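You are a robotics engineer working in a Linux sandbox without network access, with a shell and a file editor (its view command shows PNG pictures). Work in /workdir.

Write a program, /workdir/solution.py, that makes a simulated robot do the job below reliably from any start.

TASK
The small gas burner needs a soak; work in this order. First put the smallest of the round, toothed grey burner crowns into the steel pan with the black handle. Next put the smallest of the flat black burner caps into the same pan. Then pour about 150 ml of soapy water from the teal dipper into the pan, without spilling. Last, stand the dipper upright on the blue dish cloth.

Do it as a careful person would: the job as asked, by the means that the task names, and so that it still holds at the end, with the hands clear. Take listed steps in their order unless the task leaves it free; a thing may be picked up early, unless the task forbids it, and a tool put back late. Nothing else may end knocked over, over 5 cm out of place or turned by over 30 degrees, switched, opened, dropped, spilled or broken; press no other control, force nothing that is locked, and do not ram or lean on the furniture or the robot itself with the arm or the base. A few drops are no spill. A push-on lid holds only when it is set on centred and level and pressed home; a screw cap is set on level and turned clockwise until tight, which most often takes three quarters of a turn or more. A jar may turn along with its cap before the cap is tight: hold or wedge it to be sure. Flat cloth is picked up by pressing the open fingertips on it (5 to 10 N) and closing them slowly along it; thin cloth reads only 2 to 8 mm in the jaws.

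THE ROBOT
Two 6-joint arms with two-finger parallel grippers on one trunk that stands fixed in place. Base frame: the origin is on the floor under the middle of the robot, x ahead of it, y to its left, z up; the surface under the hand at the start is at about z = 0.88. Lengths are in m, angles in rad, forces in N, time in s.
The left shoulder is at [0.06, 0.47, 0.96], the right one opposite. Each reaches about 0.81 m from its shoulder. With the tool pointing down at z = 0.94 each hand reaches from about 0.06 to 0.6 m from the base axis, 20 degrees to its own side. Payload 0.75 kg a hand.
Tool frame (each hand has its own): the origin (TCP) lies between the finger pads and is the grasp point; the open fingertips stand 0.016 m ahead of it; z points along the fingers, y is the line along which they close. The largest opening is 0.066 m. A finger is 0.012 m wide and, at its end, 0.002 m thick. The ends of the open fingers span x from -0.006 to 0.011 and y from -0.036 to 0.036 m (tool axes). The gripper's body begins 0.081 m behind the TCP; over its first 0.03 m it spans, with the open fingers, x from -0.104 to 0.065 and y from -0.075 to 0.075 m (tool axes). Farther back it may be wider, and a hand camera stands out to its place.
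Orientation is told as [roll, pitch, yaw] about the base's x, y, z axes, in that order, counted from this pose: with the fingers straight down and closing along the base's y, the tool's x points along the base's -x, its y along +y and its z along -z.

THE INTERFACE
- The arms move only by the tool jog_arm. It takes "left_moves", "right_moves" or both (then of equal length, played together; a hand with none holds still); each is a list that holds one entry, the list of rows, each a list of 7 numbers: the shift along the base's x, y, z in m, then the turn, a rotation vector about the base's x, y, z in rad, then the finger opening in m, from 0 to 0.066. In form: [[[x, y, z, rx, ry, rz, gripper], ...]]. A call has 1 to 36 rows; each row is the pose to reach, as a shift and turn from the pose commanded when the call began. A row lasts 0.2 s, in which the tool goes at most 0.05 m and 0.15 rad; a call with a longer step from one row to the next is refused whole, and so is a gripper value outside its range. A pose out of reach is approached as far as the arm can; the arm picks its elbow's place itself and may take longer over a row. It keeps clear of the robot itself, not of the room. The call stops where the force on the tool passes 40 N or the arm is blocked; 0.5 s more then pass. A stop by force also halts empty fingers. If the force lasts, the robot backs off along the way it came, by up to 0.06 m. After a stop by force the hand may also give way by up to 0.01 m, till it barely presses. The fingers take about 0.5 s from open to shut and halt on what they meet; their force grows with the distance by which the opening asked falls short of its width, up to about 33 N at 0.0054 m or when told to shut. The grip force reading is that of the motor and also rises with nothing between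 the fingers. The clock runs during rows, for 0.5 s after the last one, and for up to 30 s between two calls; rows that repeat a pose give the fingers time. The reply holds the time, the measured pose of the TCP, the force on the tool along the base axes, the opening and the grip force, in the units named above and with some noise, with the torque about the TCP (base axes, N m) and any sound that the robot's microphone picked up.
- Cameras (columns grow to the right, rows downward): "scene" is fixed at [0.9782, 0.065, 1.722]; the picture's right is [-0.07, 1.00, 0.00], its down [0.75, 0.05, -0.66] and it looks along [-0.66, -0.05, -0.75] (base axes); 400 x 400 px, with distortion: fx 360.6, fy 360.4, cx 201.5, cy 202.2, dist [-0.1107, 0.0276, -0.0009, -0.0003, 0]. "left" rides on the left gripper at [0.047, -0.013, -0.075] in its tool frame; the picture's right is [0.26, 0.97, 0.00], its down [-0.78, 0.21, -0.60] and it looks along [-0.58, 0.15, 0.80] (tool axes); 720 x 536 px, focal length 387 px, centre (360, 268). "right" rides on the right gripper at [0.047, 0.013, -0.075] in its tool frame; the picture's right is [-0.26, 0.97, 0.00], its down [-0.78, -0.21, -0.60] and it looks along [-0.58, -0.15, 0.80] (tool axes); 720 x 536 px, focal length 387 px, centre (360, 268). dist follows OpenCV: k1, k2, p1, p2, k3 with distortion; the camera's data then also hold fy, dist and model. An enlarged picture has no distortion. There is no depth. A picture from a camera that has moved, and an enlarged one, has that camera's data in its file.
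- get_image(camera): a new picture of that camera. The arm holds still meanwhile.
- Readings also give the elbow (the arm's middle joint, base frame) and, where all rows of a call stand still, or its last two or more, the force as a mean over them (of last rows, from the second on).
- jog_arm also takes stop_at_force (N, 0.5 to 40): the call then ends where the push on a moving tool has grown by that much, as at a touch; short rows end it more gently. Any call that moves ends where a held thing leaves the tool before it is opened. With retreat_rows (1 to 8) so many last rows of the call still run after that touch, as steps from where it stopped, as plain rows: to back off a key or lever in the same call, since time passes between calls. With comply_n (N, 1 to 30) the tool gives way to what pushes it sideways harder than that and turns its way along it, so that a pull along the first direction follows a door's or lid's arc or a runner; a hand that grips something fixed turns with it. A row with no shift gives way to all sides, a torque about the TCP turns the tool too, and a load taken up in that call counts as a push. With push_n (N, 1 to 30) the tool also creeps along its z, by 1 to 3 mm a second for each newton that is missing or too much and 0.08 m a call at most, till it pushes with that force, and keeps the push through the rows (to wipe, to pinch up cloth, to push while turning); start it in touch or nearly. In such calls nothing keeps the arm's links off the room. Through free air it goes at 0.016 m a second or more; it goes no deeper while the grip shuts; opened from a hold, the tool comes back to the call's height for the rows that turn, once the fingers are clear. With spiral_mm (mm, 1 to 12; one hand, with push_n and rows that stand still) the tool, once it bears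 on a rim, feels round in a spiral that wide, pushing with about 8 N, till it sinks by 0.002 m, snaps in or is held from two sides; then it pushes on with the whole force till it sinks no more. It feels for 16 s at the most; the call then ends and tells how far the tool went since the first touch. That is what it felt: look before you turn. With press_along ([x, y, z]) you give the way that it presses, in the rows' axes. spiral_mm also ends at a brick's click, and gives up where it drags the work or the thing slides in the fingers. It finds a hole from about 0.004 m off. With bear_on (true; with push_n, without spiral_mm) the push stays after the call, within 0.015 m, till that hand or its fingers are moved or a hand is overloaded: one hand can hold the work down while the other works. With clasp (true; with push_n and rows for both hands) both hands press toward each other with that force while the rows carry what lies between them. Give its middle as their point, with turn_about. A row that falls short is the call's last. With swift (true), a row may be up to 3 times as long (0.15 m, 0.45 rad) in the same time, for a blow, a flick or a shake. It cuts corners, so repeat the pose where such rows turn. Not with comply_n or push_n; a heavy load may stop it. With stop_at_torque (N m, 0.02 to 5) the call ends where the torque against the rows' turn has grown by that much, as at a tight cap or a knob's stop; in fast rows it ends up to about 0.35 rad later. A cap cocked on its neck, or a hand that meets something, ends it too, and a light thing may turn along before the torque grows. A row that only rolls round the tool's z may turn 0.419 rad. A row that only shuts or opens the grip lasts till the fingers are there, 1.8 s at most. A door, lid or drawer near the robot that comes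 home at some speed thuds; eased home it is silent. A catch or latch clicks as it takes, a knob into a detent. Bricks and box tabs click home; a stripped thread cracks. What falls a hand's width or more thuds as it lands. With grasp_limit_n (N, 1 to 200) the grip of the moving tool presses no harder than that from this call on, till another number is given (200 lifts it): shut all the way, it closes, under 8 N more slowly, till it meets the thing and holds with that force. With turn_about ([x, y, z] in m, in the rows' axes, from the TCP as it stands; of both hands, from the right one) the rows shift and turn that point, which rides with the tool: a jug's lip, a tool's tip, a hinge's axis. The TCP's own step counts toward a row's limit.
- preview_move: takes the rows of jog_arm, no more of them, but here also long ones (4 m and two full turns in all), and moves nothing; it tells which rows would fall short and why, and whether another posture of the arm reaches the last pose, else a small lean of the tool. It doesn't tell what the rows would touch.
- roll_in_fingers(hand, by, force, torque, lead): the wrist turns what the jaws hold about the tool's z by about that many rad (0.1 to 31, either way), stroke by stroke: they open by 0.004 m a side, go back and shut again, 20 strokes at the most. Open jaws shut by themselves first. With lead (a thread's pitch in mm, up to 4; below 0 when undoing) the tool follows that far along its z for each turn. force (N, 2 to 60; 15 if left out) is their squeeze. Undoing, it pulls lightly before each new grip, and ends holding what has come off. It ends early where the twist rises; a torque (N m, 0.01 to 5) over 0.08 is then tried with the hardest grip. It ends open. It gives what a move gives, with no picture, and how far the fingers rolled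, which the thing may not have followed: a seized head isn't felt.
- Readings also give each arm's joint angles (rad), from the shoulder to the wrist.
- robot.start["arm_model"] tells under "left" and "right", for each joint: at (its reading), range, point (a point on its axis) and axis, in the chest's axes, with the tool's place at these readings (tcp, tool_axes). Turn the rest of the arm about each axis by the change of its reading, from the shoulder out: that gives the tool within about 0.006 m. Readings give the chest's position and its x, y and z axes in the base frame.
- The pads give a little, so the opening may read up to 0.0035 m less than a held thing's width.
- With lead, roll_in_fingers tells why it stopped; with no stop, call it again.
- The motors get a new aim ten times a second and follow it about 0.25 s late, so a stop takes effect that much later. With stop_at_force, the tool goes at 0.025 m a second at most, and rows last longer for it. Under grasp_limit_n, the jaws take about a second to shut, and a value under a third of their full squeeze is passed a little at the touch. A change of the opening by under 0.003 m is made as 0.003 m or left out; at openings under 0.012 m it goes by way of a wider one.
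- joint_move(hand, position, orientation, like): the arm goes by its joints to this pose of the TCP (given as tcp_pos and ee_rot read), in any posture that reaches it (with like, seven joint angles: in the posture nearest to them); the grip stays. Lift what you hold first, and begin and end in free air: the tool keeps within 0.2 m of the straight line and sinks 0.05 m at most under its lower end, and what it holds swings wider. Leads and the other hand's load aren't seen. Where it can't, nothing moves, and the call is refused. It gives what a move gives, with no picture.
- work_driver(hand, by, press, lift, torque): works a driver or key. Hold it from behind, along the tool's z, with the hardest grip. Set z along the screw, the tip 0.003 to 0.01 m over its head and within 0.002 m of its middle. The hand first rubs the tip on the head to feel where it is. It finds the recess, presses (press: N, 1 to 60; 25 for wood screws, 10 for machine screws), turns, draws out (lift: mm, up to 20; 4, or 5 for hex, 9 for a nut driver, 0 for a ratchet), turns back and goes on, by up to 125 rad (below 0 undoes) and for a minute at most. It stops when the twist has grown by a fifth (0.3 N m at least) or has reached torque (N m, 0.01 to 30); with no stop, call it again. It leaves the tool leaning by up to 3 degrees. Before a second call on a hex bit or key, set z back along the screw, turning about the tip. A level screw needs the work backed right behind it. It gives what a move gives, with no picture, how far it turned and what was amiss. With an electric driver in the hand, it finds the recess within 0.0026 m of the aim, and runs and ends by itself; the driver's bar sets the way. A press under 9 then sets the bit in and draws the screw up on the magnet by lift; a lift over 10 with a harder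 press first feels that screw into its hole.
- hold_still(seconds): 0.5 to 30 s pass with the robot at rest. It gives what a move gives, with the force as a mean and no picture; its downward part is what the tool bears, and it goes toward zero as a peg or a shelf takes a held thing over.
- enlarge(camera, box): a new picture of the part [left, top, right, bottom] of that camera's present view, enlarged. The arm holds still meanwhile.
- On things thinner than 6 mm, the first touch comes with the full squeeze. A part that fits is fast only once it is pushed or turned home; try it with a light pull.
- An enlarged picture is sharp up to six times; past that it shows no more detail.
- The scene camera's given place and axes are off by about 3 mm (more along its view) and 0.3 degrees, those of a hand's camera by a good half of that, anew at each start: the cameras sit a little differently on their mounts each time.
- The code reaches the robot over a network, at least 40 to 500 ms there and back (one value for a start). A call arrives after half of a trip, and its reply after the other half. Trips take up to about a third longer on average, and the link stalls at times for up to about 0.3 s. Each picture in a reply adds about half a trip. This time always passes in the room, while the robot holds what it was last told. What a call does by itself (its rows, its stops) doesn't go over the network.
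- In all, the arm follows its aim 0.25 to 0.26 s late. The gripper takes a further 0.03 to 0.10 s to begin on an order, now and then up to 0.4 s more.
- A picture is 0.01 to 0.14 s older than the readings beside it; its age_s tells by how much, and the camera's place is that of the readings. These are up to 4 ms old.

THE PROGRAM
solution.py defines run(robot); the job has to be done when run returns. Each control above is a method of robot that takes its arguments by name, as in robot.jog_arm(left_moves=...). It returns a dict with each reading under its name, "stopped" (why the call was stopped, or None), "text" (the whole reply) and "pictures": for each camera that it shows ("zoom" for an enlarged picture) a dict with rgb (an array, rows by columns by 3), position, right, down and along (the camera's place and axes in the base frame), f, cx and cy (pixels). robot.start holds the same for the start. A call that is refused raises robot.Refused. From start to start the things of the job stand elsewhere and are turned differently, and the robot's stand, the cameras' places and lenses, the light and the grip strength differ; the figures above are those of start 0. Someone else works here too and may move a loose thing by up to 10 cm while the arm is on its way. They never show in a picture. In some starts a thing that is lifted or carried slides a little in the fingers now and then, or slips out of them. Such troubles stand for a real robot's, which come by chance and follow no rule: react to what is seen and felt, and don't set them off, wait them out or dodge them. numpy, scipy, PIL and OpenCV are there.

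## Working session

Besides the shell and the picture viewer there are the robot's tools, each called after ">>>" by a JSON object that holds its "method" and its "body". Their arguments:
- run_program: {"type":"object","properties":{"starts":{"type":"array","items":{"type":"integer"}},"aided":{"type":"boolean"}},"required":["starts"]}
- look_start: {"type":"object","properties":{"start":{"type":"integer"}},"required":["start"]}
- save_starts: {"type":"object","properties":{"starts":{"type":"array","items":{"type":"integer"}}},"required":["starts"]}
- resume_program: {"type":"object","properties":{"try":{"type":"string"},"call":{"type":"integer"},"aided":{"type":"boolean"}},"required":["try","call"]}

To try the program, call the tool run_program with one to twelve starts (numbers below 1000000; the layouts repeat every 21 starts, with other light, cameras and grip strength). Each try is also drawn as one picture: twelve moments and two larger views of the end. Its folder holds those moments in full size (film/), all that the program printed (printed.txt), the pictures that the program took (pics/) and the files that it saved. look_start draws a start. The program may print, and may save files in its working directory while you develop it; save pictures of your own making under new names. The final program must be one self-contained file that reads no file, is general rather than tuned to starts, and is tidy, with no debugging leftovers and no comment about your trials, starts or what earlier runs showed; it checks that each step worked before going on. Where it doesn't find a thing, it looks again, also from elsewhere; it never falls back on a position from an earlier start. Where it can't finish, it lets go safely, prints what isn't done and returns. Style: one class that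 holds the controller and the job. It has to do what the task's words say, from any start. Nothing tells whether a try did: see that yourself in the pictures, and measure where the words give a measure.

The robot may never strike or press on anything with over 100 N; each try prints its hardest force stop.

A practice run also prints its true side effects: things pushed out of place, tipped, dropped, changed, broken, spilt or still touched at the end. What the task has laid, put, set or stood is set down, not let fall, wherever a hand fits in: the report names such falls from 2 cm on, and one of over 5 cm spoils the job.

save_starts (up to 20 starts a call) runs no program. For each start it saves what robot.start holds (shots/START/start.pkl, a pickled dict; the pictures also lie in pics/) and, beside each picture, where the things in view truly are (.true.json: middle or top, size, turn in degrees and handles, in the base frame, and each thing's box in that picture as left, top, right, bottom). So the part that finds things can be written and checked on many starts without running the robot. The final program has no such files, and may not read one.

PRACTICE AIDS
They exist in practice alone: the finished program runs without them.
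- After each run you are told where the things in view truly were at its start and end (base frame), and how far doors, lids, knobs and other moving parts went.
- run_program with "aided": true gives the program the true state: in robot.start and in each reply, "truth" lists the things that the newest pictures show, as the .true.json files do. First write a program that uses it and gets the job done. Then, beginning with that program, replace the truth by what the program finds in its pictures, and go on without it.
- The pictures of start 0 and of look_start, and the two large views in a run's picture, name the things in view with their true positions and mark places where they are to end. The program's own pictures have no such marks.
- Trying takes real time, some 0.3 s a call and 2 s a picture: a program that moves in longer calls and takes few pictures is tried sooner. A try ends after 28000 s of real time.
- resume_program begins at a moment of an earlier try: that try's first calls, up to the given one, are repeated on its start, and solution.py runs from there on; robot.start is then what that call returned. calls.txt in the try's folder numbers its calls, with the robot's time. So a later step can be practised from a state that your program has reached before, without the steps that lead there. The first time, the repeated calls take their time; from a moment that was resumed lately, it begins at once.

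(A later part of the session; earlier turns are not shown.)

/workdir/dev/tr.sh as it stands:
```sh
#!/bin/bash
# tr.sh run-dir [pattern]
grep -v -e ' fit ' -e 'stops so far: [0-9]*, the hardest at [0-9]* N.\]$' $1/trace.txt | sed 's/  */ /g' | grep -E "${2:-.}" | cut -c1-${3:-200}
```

```bash
cd /workdir/dev; for k in 204 237; do echo == $k; ./tr.sh ../runs/057_start$k 'plan_setting|grip|move|travel|follow|lies_in|!!|>>|take_over' 230 | awk '/take_deeper/{exit} {print}' | head -50; done
```

```text
== 204
[1-1 t1 c0.0] take_over(left) -> None 
[2-2 t2 c0.0] take_over(right) -> None 
 [3-3 t8 c0.0] travel(left, <[0.26 0.4698 1.13 ] y180 l0.0>) -> None miss [-1. -1. -0.3] [-0.1 0.1 -0.2] F [10.3, -0.6, 9.2] m 0.28
 [4-4 t14 c0.0] travel(right, <[ 0.26 -0.4702 1.13 ] y180 l0.0>) -> None miss [-0.5 -0.1 -0.7] [ 0.1 0.2 -0.1] F [10.9, 1.3, 10.5] m 0.28
 [17-17 t23 c0.0] travel(right, <[ 0.3226 -0.2504 1.0691] y-140 l11.5>) -> None miss [ 0. -1. 1.4] [-0.2 -0.1 0.1] F [-9.9, -9.7, -6.9] m 0.73
 [19-19 t30 c0.0] travel(right, <[ 0.3537 -0.2594 1.0158] y-75 l22.9>) -> None miss [0. 0.2 0.7] [ 0.4 -0.3 -0.4] F [1.3, -1.1, 7.5] m 1.01
 [21-22 t41 c0.0] travel(right, <[ 0.3421 -0.188 1.0507] y157 l5.7>) -> None miss [0.4 0.6 0.6] [-0. -0.2 -0.2] F [1.4, 1.4, 6.9] m 0.67
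 [24-24 t48 c0.0] travel(right, <[ 0.3765 -0.0401 1.0614] y-126 l14.3>) -> None miss [-1. 0.5 -0.3] [0.1 0.3 0.1] F [-8.3, -12.4, -5.3] m 0.52
 [26-26 t50 c0.0] grip(right, 0.066) -> None gap 0.066 F [-7.5, -10.7, -4.7] z 1.0615
 [29-29 t54 c0.0] travel(right, <[ 0.2592 -0.1693 1.0703] y-124 l8.6>) -> None miss [ 0.3 0.1 -1.3] [-0. -0.2 0.1] F [10.3, 14.8, 6.2] m 0.70
 [31-31 t61 c0.0] travel(right, <[ 0.3043 -0.1006 1.0075] y-60 l14.3>) -> None miss [ 0. -0.6 -1.4] [-0.4 0.2 -0.3] F [10.4, 19.4, 4.7] m 0.46
 [32-32 t62 c0.0] move(right, <[ 0.3043 -0.1006 1.0075] y-60 l14.3>, 0.5, 0.003) -> None miss [-0.1 -0.5 -2.2] [-0.1 0.1 -0. ] F [8.5, 17.1, 2.1] m 0.47
 [34-35 t67 c0.0] move(right, <[ 0.3025 -0.0996 0.9571] y-60 l14.3>, 0.5, 0.003) -> None miss [ 0.3 0.4 -0.6] [ 0.3 -0.1 -0. ] F [2.1, 4.1, 6.1] m 0.62
 [37-37 t70 c0.0] move(right, <[ 0.3014 -0.1003 0.9281] y-60 l14.3>, 0.5, 0.003) -> None miss [-0.7 -0.2 -1.4] [-0.4 0. 0.6] F [2.9, 5.0, 6.5] m 0.69
 [39-39 t72 c0.0] move(right, <[ 0.3014 -0.1009 0.9241] y-60 l14.3>, 0.3, 0.0012) -> None miss [ 0.4 -0.7 -0.6] [-0.2 0.2 -0.2] F [8.6, 18.4, -0.2] m 0.69
 [40-40 t75 c0.0] move(right, <[ 0.3014 -0.1009 0.8971] y-60 l14.3>, 0.3) -> None miss [0.4 0.7 2. ] [ 0.3 -0.3 -0.2] F [1.1, 2.1, 6.6] m 0.66
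 [41-41 t77 c0.0] grip(right, 0) -> None gap 0.0464 F [-1.7, -3.8, 3.3] z 0.8991
 [42-42 t78] follow at [ 0.2995 -0.1011 0.9191] miss [-2.3 -0.8 -4.9] q3 1.43 gap 0.0464
 [42-42 t78 c0.0] move(right, <[ 0.3018 -0.1003 0.9241] y-60 l14.2>, 0.6, None) -> None miss [-2.3 -0.8 -4.9] [-0.6 0.6 0.2] F [-1.8, -1.3, -8.9] m 0.68
 [43-42 t78 c0.7] plan_setting() -> <[0.4375 0.0457 0.912 ] y69 l21.5> 
 [43-44 t92] follow at [ 0.3309 -0.06 0.9378] miss [ 0.9 -1.9 0.9] q3 1.22 gap 0.0464
 >> 46 stopped in row 16 (right hand): the force on the tool passed its limit at 40 N (the readings are from after the stop); the commanded pose is now the measured one ['stops so far: 1, the hardest at 40 N', 'stopped in row 16 (
 [46-47 t98] follow at [0.4352 0.0399 0.9386] miss [0.7 2.1 6.6] q3 0.70 gap 0.0464
 [48-48 t99] follow at [0.4363 0.045 0.9318] miss [-1.2 -0.7 4.9] q3 0.63 gap 0.0464
 [49-49 t101] follow at [0.4373 0.0463 0.9273] miss [-0.2 0.6 0.3] q3 0.62 gap 0.0464
 [48-49 t101 c0.0] move(right, <[0.4375 0.0457 0.927 ] y69 l21.5>, 0.5, 0.002) -> None miss [-0.2 0.6 0.3] [ 0.2 -0. 0.2] F [-20.4, -27.4, -5.0] m 0.10
 [50-50 t103] follow at [0.4373 0.0455 0.9059] miss [-0.3 -0.2 -6. ] q3 0.68 gap 0.0464
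 [51-51 t105] follow at [0.4368 0.0461 0.9144] miss [-0.8 0.4 2.4] q3 0.66 gap 0.0464
 [50-51 t105 c0.0] move(right, <[0.4375 0.0457 0.912 ] y69 l21.5>, 0.3, 0.003) -> None miss [-0.8 0.4 2.4] [-0.1 0.2 0.4] F [-3.2, -1.6, -8.8] m 0.11
 >> 52 stopped in row 3 (right hand): the force on the tool passed its limit at 40 N (the readings are from after the stop); the commanded pose is now the measured one ['stops so far: 2, the hardest at 40 N', 'stopped in row 3 (ri
 [52-52 t106 c0.0] grip(right, 0.0525) -> None gap 0.0524 F [0.1, 0.6, 1.1] z 0.9185
 [53-53 t110 c0.0] move(right, <[0.4198 0.0216 1.012 ] y69 l21.5>, 0.4) -> None miss [ -2. -1.9 -22. ] [-1.3 1.2 -0.3] F [1.1, 2.0, -7.7] m 0.08
 [54-54 t112 c0.0] grip(right, 0.066) -> None gap 0.066 F [-0.3, -0.8, -8.0] z 0.9917
 [57-57 t126 c0.0] take_over(right) -> None 
 [55-57 t126 c0.0] travel(right, <[ 0.3767 -0.0402 1.0614] y-126 l14.3>) -> None miss [2.2 1.2 0. ] [-0.5 -0.6 0. ] F [0.0, 0.3, 3.5] m 0.50
 [54-59 t126 c0.4] lies_in_pan(crown) -> True err [-4.7 -2.8 -1. ] yaw 0.0 true rel [ 6. 17.8 5. ] tilt 0 pan [0.437 0.0352 0.88 ]
 [60-60 t129 c0.0] grip(right, 0.066) -> None gap 0.066 F [-1.7, -1.5, 2.2] z 1.0598
 [63-63 t134 c0.0] travel(right, <[ 0.3299 -0.2443 1.0703] y-140 l8.6>) -> None miss [ 0.6 0.7 -2.3] [-0.3 0.2 -0.1] F [11.8, 12.3, 6.0] m 0.70
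 [65-65 t140 c0.0] travel(right, <[ 0.3971 -0.1946 1.0016] y165 l28.6>) -> None miss [ 0.2 -0.5 1.5] [ 0.3 -0.1 0.2] F [21.1, 12.2, 5.3] m 0.26
 [66-66 t142 c0.0] move(right, <[ 0.3971 -0.1946 1.0016] y165 l28.6>, 0.5, 0.003) -> None miss [-0.1 -0.9 -1.3] [-0.3 -0. -0.5] F [1.2, 1.0, 5.5] m 0.26
 [68-68 t145 c0.0] move(right, <[ 0.3967 -0.1952 0.9517] y165 l28.6>, 0.5, 0.003) -> None miss [0.3 1.2 1.5] [0.5 0. 0. ] F [4.2, 2.6, 7.0] m 0.40
 [70-70 t148 c0.0] move(right, <[ 0.3967 -0.1947 0.9118] y165 l28.6>, 0.5, 0.003) -> None miss [-0.3 -1.7 -0.5] [-0.1 0.1 0.4] F [2.4, 2.7, 6.3] m 0.50
 [72-74 t153 c0.0] move(right, <[ 0.3963 -0.1946 0.9077] y165 l28.6>, 0.3, 0.0012) -> None miss [ 0.8 -0.7 -0.7] [-0. 0.1 -0. ] F [-2.3, -1.4, -6.5] m 0.52
 [75-75 t155 c0.0] move(right, <[ 0.3963 -0.1946 0.8917] y165 l28.6>, 0.3) -> None miss [0.7 1.8 5.2] [ 0.4 -0.4 0.1] F [4.4, 2.6, 5.9] m 0.54
 [76-76 t157 c0.0] grip(right, 0) -> None gap 0.052 F [8.4, 2.8, 9.1] z 0.8966
 [77-77 t159] follow at [ 0.3955 -0.1931 0.9169] miss [-1. -0.8 -4.8] q3 1.29 gap 0.052
 [77-77 t159 c0.0] move(right, <[ 0.3965 -0.1923 0.9216] y165 l28.5>, 0.6, None) -> None miss [-1. -0.8 -4.8] [-0.5 0.7 -0.2] F [-0.8, -1.2, -10.2] m 0.49
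 [78-79 t170] follow at [ 0.4279 -0.0951 0.9339] miss [ 1. -1.1 3.6] q3 1.63 gap 0.052
 [81-81 t173] follow at [ 0.4282 -0.0622 0.9212] miss [ 0.2 -0.2 3. ] q3 1.56 gap 0.052
 [82-82 t175] follow at [ 0.4281 -0.062 0.9177] miss [ 0.2 0.1 -0.5] q3 1.55 gap 0.052
== 237
[1-1 t1 c0.0] take_over(left) -> None 
[2-2 t2 c0.0] take_over(right) -> None 
 [3-3 t8 c0.0] travel(left, <[0.26 0.4699 1.13 ] y180 l0.0>) -> None miss [-0.4 -0.4 -1.3] [ 0.2 0. -0.1] F [8.8, -1.9, 9.6] m 0.28
 [4-4 t10 c0.0] travel(right, <[ 0.26 -0.4701 1.13 ] y180 l0.0>) -> None miss [-0.8 -0.4 1.4] [-0.1 -0.1 -0.1] F [9.1, -1.6, 9.0] m 0.27
 [18-18 t22 c0.0] travel(right, <[ 0.404 -0.2697 1.0691] y-150 l11.5>) -> None miss [ 0.9 0.7 -0.8] [ 0.2 -0.1 0.1] F [-5.7, -4.6, -1.9] m 0.73
 [20-20 t28 c0.0] travel(right, <[ 0.4331 -0.2838 1.0159] y-85 l22.9>) -> None miss [-0.4 -0.6 -0.1] [ 0. 0. -0.2] F [1.5, 1.1, 6.7] m 1.11
 [22-23 t40 c0.0] travel(right, <[ 0.4334 -0.2119 1.0501] y147 l5.7>) -> None miss [0.3 1.5 6.2] [ 0.4 -0.3 0. ] F [13.4, 9.5, 8.5] m 0.54
 [25-25 t48 c0.0] travel(right, <[ 0.3827 -0.0345 1.0614] y-127 l14.3>) -> None miss [ 0. -0.2 -7.4] [-0.6 0.3 -0.1] F [-15.8, -21.6, -11.8] m 0.47
 [27-27 t50 c0.0] grip(right, 0.066) -> None gap 0.066 F [-12.1, -17.3, -8.6] z 1.0549
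 [30-30 t55 c0.0] travel(right, <[ 0.298 -0.1426 1.0703] y-126 l8.6>) -> None miss [ 0.8 -2.1 1. ] [ 0.2 -0. 0.2] F [10.3, 14.2, 7.2] m 0.61
 [32-33 t66 c0.0] travel(right, <[ 0.343 -0.0776 1.0073] y0 l14.3>) -> None miss [0.4 0.3 3.5] [ 0.5 -0.4 -0.5] F [8.9, 15.3, 5.4] m 0.69
 [34-35 t70 c0.0] move(right, <[ 0.343 -0.0776 1.0073] y0 l14.3>, 0.5, 0.003) -> None miss [-0.2 -1.3 0.7] [ 0. 0.2 -0.2] F [5.2, 10.0, -1.2] m 0.69
 [37-37 t73 c0.0] move(right, <[ 0.3415 -0.0778 0.9576] y0 l14.3>, 0.5, 0.003) -> None miss [ 0.2 -0.1 -1. ] [ 0.3 -0.1 -0.1] F [3.4, 3.3, 6.8] m 0.75
 [39-39 t76 c0.0] move(right, <[ 0.342 -0.0782 0.9283] y0 l14.3>, 0.5, 0.003) -> None miss [0.6 0.3 0.7] [-0.3 -0.1 0.3] F [0.4, 2.6, 5.8] m 0.72
 [41-43 t82 c0.0] move(right, <[ 0.3424 -0.0779 0.9243] y0 l14.3>, 0.3, 0.0012) -> None miss [-0.5 0.5 0.7] [ 0.1 -0.1 0.1] F [-1.2, -0.7, -8.7] m 0.72
 [44-44 t85 c0.0] move(right, <[ 0.3424 -0.0779 0.8973] y0 l14.3>, 0.3) -> None miss [ 2.7 -0.4 2.2] [ 0.4 -0.2 -0.1] F [1.8, 3.3, 6.7] m 0.69
 [45-45 t86 c0.0] move(right, <[ 0.3424 -0.0779 0.8973] y0 l14.3>, 0.3) -> None miss [-0.7 -0.3 -0.2] [-0.3 -0.2 -0.2] F [2.6, 2.4, 6.6] m 0.69
 [46-46 t88 c0.0] grip(right, 0) -> None gap 0.0457 F [-1.5, -6.2, 2.8] z 0.8971
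 [47-47 t90] follow at [ 0.3408 -0.0776 0.9182] miss [-0.3 0.5 -3.8] q3 1.49 gap 0.0457
 [47-47 t90 c0.0] move(right, <[ 0.3412 -0.0781 0.9221] y-0 l14.5>, 0.6, None) -> None miss [-0.3 0.5 -3.8] [-0.3 0.3 0.2] F [-1.3, -2.6, -8.2] m 0.71
 [48-47 t90 c0.7] plan_setting() -> <[0.4445 0.0531 0.9162] y68 l25.8> 
 [48-49 t106] follow at [ 0.3544 -0.0598 0.9255] miss [ 1.7 -0.7 -1.6] q3 1.38 gap 0.0457
 [51-51 t111] follow at [0.4426 0.0416 0.9526] miss [ 2.3 -1.1 16.4] q3 0.78 gap 0.0457
 [52-52 t113] follow at [0.4423 0.0527 0.9155] miss [ -2.2 -0.4 -15.7] q3 0.70 gap 0.0457
 [53-53 t115] follow at [0.4441 0.0533 0.9299] miss [-0.4 0.2 -1.3] q3 0.67 gap 0.0457
 [52-53 t115 c0.0] move(right, <[0.4445 0.0531 0.9312] y68 l25.8>, 0.5, 0.002) -> None miss [-0.4 0.2 -1.3] [-0.4 -0.1 0.1] F [-2.8, -3.3, -8.1] m 0.15
 [54-54 t117] follow at [0.4465 0.0542 0.9286] miss [ 2. 1.1 12.4] q3 0.70 gap 0.0457
 [55-55 t119] follow at [0.4435 0.0537 0.9106] miss [-0.9 0.6 -5.6] q3 0.75 gap 0.0457
 [56-56 t121] follow at [0.4422 0.052 0.9101] miss [-2.3 -1.1 -6.1] q3 0.73 gap 0.0457
 [54-56 t121 c0.0] move(right, <[0.4445 0.0531 0.9162] y68 l25.8>, 0.3, 0.003) -> None miss [-2.3 -1.1 -6.1] [-0.8 0.5 0.1] F [-7.6, -9.3, -0.3] m 0.16
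 [57-57 t127 c0.0] grip(right, 0.0525) -> None gap 0.0476 F [-10.9, -13.7, -1.9] z 0.9116
 [58-58 t132 c0.0] move(right, <[0.4266 0.029 1.0162] y68 l25.8>, 0.4) -> None miss [0.1 0.6 1. ] [-0.1 0.3 -0. ] F [5.8, 6.6, -3.8] m 0.13
 [59-59 t134 c0.0] grip(right, 0.066) -> None gap 0.0658 F [6.6, 7.0, 4.0] z 1.0179
 [60-61 t147 c0.0] travel(right, <[ 0.3825 -0.035 1.0614] y-127 l14.3>) -> None miss [-0.7 0.7 -1.5] [-0.1 0.2 0.1] F [18.6, 23.6, 9.7] m 0.46
 [59-63 t147 c0.4] lies_in_pan(crown) -> True err [-4.3 1.5 -1. ] yaw 0.0 true rel [ 8.4 15.1 5. ] tilt 0 pan [0.4286 0.0239 0.88 ]
 [64-64 t151 c0.0] grip(right, 0.066) -> None gap 0.0658 F [14.8, 18.9, 8.3] z 1.0603
 [67-67 t156 c0.0] travel(right, <[ 0.4118 -0.2648 1.0703] y-150 l8.6>) -> None miss [ 1.7 -1. 1.9] [ 0.3 -0.4 0.3] F [15.7, 9.1, 7.9] m 0.60
 [69-69 t164 c0.0] travel(right, <[ 0.4801 -0.2191 1.0017] y-75 l28.6>) -> None miss [-0.3 3.3 -2.9] [-0.1 -0. -0.3] F [23.7, 19.0, 5.4] m 0.24
 [70-70 t165 c0.0] move(right, <[ 0.4801 -0.2191 1.0017] y-75 l28.6>, 0.5, 0.003) -> None miss [ 0.5 -0.7 -0.9] [-0. 0. 0.] F [22.0, 18.8, 4.8] m 0.24
 [72-72 t168 c0.0] move(right, <[ 0.4807 -0.22 0.9516] y-75 l28.6>, 0.5, 0.003) -> None miss [-1.1 -2.2 1.3] [0.2 0.1 0. ] F [4.4, 4.6, 5.9] m 0.39
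 [74-74 t172 c0.0] move(right, <[ 0.4804 -0.2205 0.9117] y-75 l28.6>, 0.5, 0.003) -> None miss [ 0.5 -0.1 1.1] [ 0.2 -0.1 -0.2] F [0.8, -0.2, 4.3] m 0.45
 [76-76 t174 c0.0] move(right, <[ 0.4804 -0.2196 0.9077] y-75 l28.6>, 0.3, 0.0012) -> None miss [ 0.3 -0.1 0.5] [-0.1 0.1 -0.2] F [2.1, 1.4, 5.4] m 0.44
 [77-77 t176 c0.0] move(right, <[ 0.4804 -0.2196 0.8917] y-75 l28.6>, 0.3) -> None miss [1.6 0.4 5.3] [-0.4 -0.4 0.4] F [4.6, 4.5, 12.9] m 0.43
 [78-78 t178 c0.0] grip(right, 0) -> None gap 0.0525 F [4.0, 5.9, 14.3] z 0.8975
 [79-79 t180] follow at [ 0.4802 -0.2183 0.9133] miss [-1.3 -0. -9.2] q3 1.11 gap 0.0525
 [79-79 t180 c0.0] move(right, <[ 0.4815 -0.2183 0.9225] y-75 l29.1>, 0.6, None) -> None miss [-1.3 -0. -9.2] [-0.3 0.8 0.1] F [-3.7, -3.2, -9.7] m 0.44
 [80-80 t187] follow at [ 0.4262 -0.1026 0.936 ] miss [ 1.5 -1.7 3.8] q3 1.65 gap 0.0525
 [82-82 t190] follow at [ 0.4246 -0.0718 0.9176] miss [-1.3 -2.9 -2.6] q3 1.58 gap 0.0525
 [83-83 t192] follow at [ 0.4245 -0.0667 0.921 ] miss [-1.4 2.2 0.8] q3 1.57 gap 0.0525
 [84-84 t193] follow at [ 0.4268 -0.0685 0.922 ] miss [1. 0.5 1.8] q3 1.57 gap 0.0525
```

```bash
cd /workdir/dev; wc -l main.py; sed -n 1,330p main.py
```

```text
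1432 main.py
"""Puts the small burner's crown and cap into the pan, pours 150 ml of soapy water on them
and stands the dipper on the dish cloth."""
from contextlib import suppress
from types import SimpleNamespace as Record

import cv2
import numpy as np
from numpy.linalg import inv, norm
from scipy.ndimage import maximum_filter1d
from scipy.optimize import least_squares
from scipy.spatial.transform import Rotation

TABLE = 0.88
TABLE_EDGE = 0.23
# Beyond this depth the worktop is taken to be crowded.
BARE_DEPTH = 0.49
TRAVEL_HEIGHT = 1.06
SKIM_HEIGHT = 0.025
OPEN = 0.066
LEANING = 0.027
PROPPED_TILT = 1.22
# Where the cap's middle is to lie between the pads, in the tool's frame.
DEEP_HOLD = np.array([0.001, 0, 0.002])
WANTED_ML = 150.0
UP = np.array([0.0, 0.0, 1.0])
TOOL_DOWN = np.diag([-1.0, 1.0, -1.0])
STOP_ROOM = 0.09
STRAIGHTEST_ELBOW = 0.36
BENT_ELBOW = 1.15
BENT_WRIST = 0.7
EASY_REACH = 0.582
# The joints sag by so many radians for each metre of the hand's lever; friction grows with what they bear.
SOFTNESS = np.array([0, 0.055, 0.01, 0.028, 0.018, 0])
LOADED_SOFTNESS = np.array([0, 0.08, 0.022, 0.144, 0.087, 0])
JOINT_PLAY = np.array([0.0025, 0.007, 0.0053, 0.0017, 0.003, 0.0028])
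PLAY_PER_SAG = np.array([0, 0.38, 0.27, 0.2, 0, 0])
TRIES = 14


# ------------------------------------------------------------------ geometry

def turn(vector):
    return Rotation.from_rotvec(vector).as_matrix()


def turn_vector(matrix):
    return Rotation.from_matrix(matrix).as_rotvec()


def heading(angle):
    angle = np.asarray(angle, float)
    return np.stack([np.cos(angle), np.sin(angle), 0 * angle], -1)


def bearing(start, end):
    return np.arctan2(end[1] - start[1], end[0] - start[0])


def wrap(angle):
    return (angle + np.pi) % (2 * np.pi) - np.pi


def pose(position=(0, 0, 0), rotation=np.eye(3)):
    frame = np.zeros(np.broadcast_shapes(np.shape(position)[:-1], rotation.shape[:-2]) + (4, 4))
    frame[..., :3, :3], frame[..., :3, 3], frame[..., 3, 3] = rotation, position, 1
    return frame


def standing(position, yaw=0.0, height=TABLE):
    return pose([position[0], position[1], height], turn(UP * yaw))


def origin(frame):
    return frame[..., :3, 3]


def yaw_of(frame):
    return np.arctan2(frame[1, 0], frame[0, 0])


def apart(one, other):
    return norm(origin(one)[:2] - origin(other)[:2])


def apply(frame, points):
    return points @ np.swapaxes(frame[..., :3, :3], -1, -2) + origin(frame)[..., None, :]


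def between(start, end, count=24):
    share = np.linspace(0, 1, count)[:, None]
    spin = turn_vector(end[:3, :3] @ start[:3, :3].T)
    return pose(origin(start) + share * (origin(end) - origin(start)), turn(share * spin) @ start[:3, :3])


def rings(*radius_and_height, count=72):
    circle = heading(np.arange(count) * 2 * np.pi / count)
    return np.vstack([circle * radius + UP * height for radius, height in radius_and_height])


def finger(gap, side):
    """Corners of one finger's cross-sections from its tip to its root, in the tool's frame."""
    return np.array([[0.002 + edge * (0.007 + 0.31 * back), side * (gap / 2 + out), 0.016 - back]
                     for back in np.linspace(0, 0.072, 10) for edge in (-1, 1)
                     for out in (0.1 * back, 0.002 + 0.375 * back)])


def block(*spans):
    return np.stack(np.meshgrid(*spans), -1).reshape(-1, 3)


def hand_parts(gap):
    return [finger(gap, -1), finger(gap, 1), block((-0.03, 0.065), (-0.075, 0.075), (-0.16, -0.078)),
            block((-0.104, -0.03), (-0.025, 0.025), (-0.125, -0.078))]


def fingers(gap):
    return np.vstack([finger(gap, -1), finger(gap, 1)])


PALM = block(np.linspace(-0.104, 0.065, 12), np.linspace(-0.075, 0.075, 7), -0.078)
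HAND = np.vstack([fingers(OPEN), PALM])


# ------------------------------------------------------------------ kinematics

def chain(arm, angles):
    """The tool's frames at rows of joint angles, and their Jacobians."""
    frame, axes, points = pose(np.zeros((len(angles), 3))), [], []
    for axis, point, angle in zip(arm.axes, arm.points, (angles - arm.home).T):
        axes.append(frame[:, :3, :3] @ axis)
        points.append(frame[:, :3, :3] @ point + origin(frame))
        rotation = turn(angle[:, None] * axis)
        frame = frame @ pose(point - rotation @ point, rotation)
    frame, axes = frame @ arm.tool, np.stack(axes, 1)
    sweeps = np.cross(axes, origin(frame)[:, None] - np.stack(points, 1))
    return frame, np.concatenate([sweeps, 0.2 * axes], 2).transpose(0, 2, 1)


def true_tool(arm, angles):
    return pose(arm.shift) @ chain(arm, np.atleast_2d(angles) + arm.offsets)[0]


def solve(arm, frames):
    """Joint readings that truly bring the tool to the frames; not numbers where it cannot get."""
    frames = pose(-arm.shift) @ np.reshape(frames, (-1, 4, 4))
    angles = np.tile([0, 0, 1.3, 0, 1.5, 0.0], (len(frames), 1))
    way = origin(frames) - arm.points[1]
    angles[:, 0] = np.arctan2(way[:, 1], way[:, 0])
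    for _ in range(30):
        reached, jacobian = chain(arm, angles)
        spin = turn_vector(frames[:, :3, :3] @ reached[:, :3, :3].transpose(0, 2, 1))
        miss = np.c_[origin(frames) - origin(reached), 0.2 * spin]
        if np.abs(miss).max() < 1e-5:
            break
        across = jacobian.transpose(0, 2, 1)
        step = np.linalg.solve(across @ jacobian + 1e-5 * np.eye(6), across @ miss[..., None])[..., 0]
        angles += step / np.maximum(1, np.abs(step).max(1, keepdims=True) / 0.4)
    angles -= arm.offsets
    angles[:, 5] = wrap(angles[:, 5])
    angles[norm(miss, axis=1) > 1e-3] = np.nan
    return angles


def continuous(roll, angles):
    """Paths of joint angles with the wrist's roll going on from `roll` without a jump."""
    angles = angles.copy()
    steps = wrap(np.diff(angles[..., 5], axis=-1, prepend=roll))
    angles[..., 5] = roll + np.cumsum(steps, -1)
    return angles


def give(arm, angles):
    """How far the joints sag at rows of angles, and how far friction holds them back."""
    sag = -chain(arm, angles)[1][:, 2] * (LOADED_SOFTNESS if arm.holding is DIPPER else SOFTNESS)
    return sag, JOINT_PLAY + PLAY_PER_SAG * np.abs(sag)


def margin(arm, angles):
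    """How far the joints stay from their stops."""
    return np.nan_to_num(np.minimum(angles - arm.limits[0], arm.limits[1] - angles).min(-1), nan=-1.0)


# ------------------------------------------------------------------ pictures

def view_of(picture):
    axes = Rotation.from_matrix(np.c_[picture['right'], picture['down'], picture['along']]).as_matrix()
    return Record(rgb=picture['rgb'], frame=pose(picture['position'], axes), dist=picture.get('dist', (0, 0)),
                  focal=np.array([picture['f'], picture.get('fy', picture['f'])]),
                  centre=np.array([picture['cx'], picture['cy']]),
                  free=np.pad(np.ones(np.subtract(picture['rgb'].shape[:2], 4), np.float32), 2))


def project(view, points):
    local = (points - origin(view.frame)) @ view.frame[:3, :3]
    ray = local[..., :2] / np.maximum(local[..., 2:], 1e-3)
    square = np.minimum((ray ** 2).sum(-1, keepdims=True), 1.5)
    return ray * (1 + view.dist[0] * square + view.dist[1] * square ** 2) * view.focal + view.centre


def pixel_size(view, point):
    return norm(point - origin(view.frame)) / view.focal[0]


def sample(image, pixels):
    pixels = np.clip(pixels - 0.5, -1e4, 1e4).astype(np.float32)
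    return cv2.remap(image, pixels[..., 0], pixels[..., 1], cv2.INTER_LINEAR, borderMode=cv2.BORDER_REPLICATE)


def cover(view, points, border):
    """Marks the part of a picture that a convex body hides."""
    hull = cv2.convexHull(np.int32(np.clip(project(view, points), -1e4, 1e4)))
    cv2.fillConvexPoly(view.free, hull, 0)
    cv2.polylines(view.free, [hull], True, 0, 2 * border)


def look_through(view, opening):
    """Marks all of a picture as hidden but for what shows through a convex opening."""
    view.free *= cv2.fillConvexPoly(np.zeros_like(view.free), cv2.convexHull(np.int32(project(view, opening))), 1)


def level_grid(middle, height, half, step):
    span = np.arange(-half, half + 1e-9, step)
    return np.stack(np.broadcast_arrays(middle[0] + span[:, None], middle[1] + span, height), -1)


def darkness(view):
    grey = view.rgb.mean(2, dtype=np.float32)
    return -grey / max(np.percentile(grey, 80), 30)


def tealness(view):
    return np.minimum(view.rgb @ np.float32([-1, 2, -1]), view.rgb @ np.float32([-2, 2, 0])) / 120


def ring_score(image, free, radius, soft, signed):
    """How much of a circle of this radius (in cells) round each cell runs along an edge."""
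    smooth = cv2.GaussianBlur(image, (0, 0), 1.0)
    slope = -np.gradient(smooth, axis=0) - 1j * np.gradient(smooth, axis=1)
    slope = free * slope / (np.abs(slope) + soft)
    span = np.arange(-int(radius) - 3, int(radius) + 4)
    offset = span[:, None] + 1j * span
    weight = np.exp(-0.5 * (np.abs(offset) - radius) ** 2)
    outward = offset / np.maximum(np.abs(offset), 1)
    terms = [(slope ** power, outward ** power * weight / weight.sum()) for power in ((1, 2) if signed else (2,))]
    return sum(cv2.filter2D(np.float32(part(field)), -1, np.float32(part(kernel)), borderType=cv2.BORDER_CONSTANT)
               for field, kernel in terms for part in (np.real, np.imag)) / len(terms)


def candidates(view, kind, middle, half):
    """Places within `half` of the middle where a thing of this kind may stand, the likeliest first."""
    step = 0.002
    cells = level_grid(middle, TABLE + kind.height, half + kind.radius + 0.01, step)
    pixels = project(view, cells)
    image = cv2.GaussianBlur(kind.image(view), (0, 0), max(0.3, 0.4 * step / pixel_size(view, middle)))
    score = ring_score(sample(image, pixels), sample(view.free, pixels), kind.radius / step, kind.soft, kind.signed)
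    score[np.abs(cells[..., :2] - middle[:2]).max(-1) > half] = 0
    best = (score >= cv2.dilate(score, np.ones((15, 15)))) & (score > 0.1)
    return cells[best][np.argsort(-score[best])]


def handle_direction(view, kind, place):
    """The direction in which a bar of the handle's colour leaves the vessel, and how clearly it does."""
    angles = np.arange(0, 2 * np.pi, 0.02)
    axis = np.linspace(*kind.handle, 30)[7:-4]
    bar = heading(angles)[:, None] * axis[:, :1] + UP * axis[:, 2:] + [*place[:2], TABLE]
    aside = heading(angles + np.pi / 2)[:, None]
    coloured = np.float32(kind.image(view) > kind.handle_tone)
    coloured = cv2.GaussianBlur(coloured, (0, 0), 0.003 / pixel_size(view, place))
    left, middle, right = (sample(coloured, project(view, bar + aside * shift)) for shift in (-0.022, 0, 0.022))
    free = sample(view.free, project(view, bar))
    score = (free * middle * (1 - 0.6 * np.maximum(left, right))).mean(1) + 0.3 * (free * middle).min(1)
    score = cv2.GaussianBlur(np.tile(score, 3)[None], (0, 0), 3)[0, len(angles):-len(angles)]
    return wrap(angles[np.argmax(score)]), score.max()


def pattern(view, point):
    """How strongly the picture is patterned at the fineness that a crown's teeth have at this point."""
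    blur = max(0.7, 0.0005 / pixel_size(view, point))
    fine, coarse = (cv2.GaussianBlur(darkness(view), (0, 0), width) for width in (blur, 3 * blur))
    return np.abs(fine - coarse)


def top_matches(view, kind, frame):
    """Whether a part's top is patterned on every side that shows, for a crown, or mostly plain, for a cap."""
    top = apply(frame, rings(*[(radius, kind.top) for radius in (0.004, 0.008, 0.012, 0.015, 0.018)]))
    pixels = project(view, top).reshape(5, 8, 9, 2).swapaxes(0, 1).reshape(8, -1, 2)
    sectors, shows = sample(pattern(view, origin(frame)), pixels), sample(view.free, pixels).min(1) > 0.99
    if np.median(sectors) < 0.014:
        return kind is CAP
    return kind is CROWN and np.all(np.median(sectors, 1)[shows] > 0.011)


def onto_teeth(view, kind, place):
    """The place near by at which a crown covers the most pattern; its outline alone may lead to its shadow."""
    cells = level_grid(place, place[2], 2 * kind.radius, 0.001)
    disc = np.float32(norm(level_grid((0, 0), 0, kind.radius, 0.001), axis=-1) < kind.radius)
    patterned = np.minimum(sample(pattern(view, place), project(view, cells)), 0.03)
    return cells.reshape(-1, 3)[np.argmax(cv2.filter2D(patterned, -1, disc, borderType=cv2.BORDER_CONSTANT))]


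def stands_free(view, frame):
    """Whether bright bare table shows round a dark part, as it does not round the big crown's inner ring."""
    around, part = (-sample(darkness(view), project(view, apply(frame, rings(ring)))[None])
                    for ring in ((0.042, 0), (0.015, 0.01)))
    return np.percentile(around, 70) > 1.5 * np.median(part)


def is_steel(view, frame):
    """Whether the wall inside a pan's rim is not black, as the wok burner's ring is."""
    return np.median(sample(darkness(view), project(view, apply(frame, rings((0.055, 0.071))))[None])) < -0.2


def outline(view, frame, parts):
    """Points on the outline of a thing made of convex parts: (own points, pixels, outward normals)."""
    hulls, found = [], []
    for cloud, count in parts:
        corners = project(view, apply(frame, cloud)).astype(np.float32)
        hull = cv2.convexHull(corners, returnPoints=False)[:, 0]
        hulls.append(corners[hull])
        hull = np.r_[hull, hull[0]]
        way = np.r_[0, np.cumsum(norm(np.diff(corners[hull], axis=0), axis=1))]
        stops = np.arange(count) * way[-1] / count
        points = np.stack([np.interp(stops, way, axis) for axis in cloud[hull].T], -1)
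        pixels = project(view, apply(frame, points))
        along = np.roll(pixels, -1, 0) - np.roll(pixels, 1, 0)
        found.append(np.c_[points, pixels, along[:, ::-1] * [1, -1] / (norm(along, axis=1, keepdims=True) + 1e-9)])
    found = np.array([row for own, rows in zip(hulls, found) for row in rows
                      if all(hull is own or cv2.pointPolygonTest(hull, tuple(row[3:5]), True) < -2 for hull in hulls)])
    return found[:, :3], found[:, 3:5], found[:, 5:]
```

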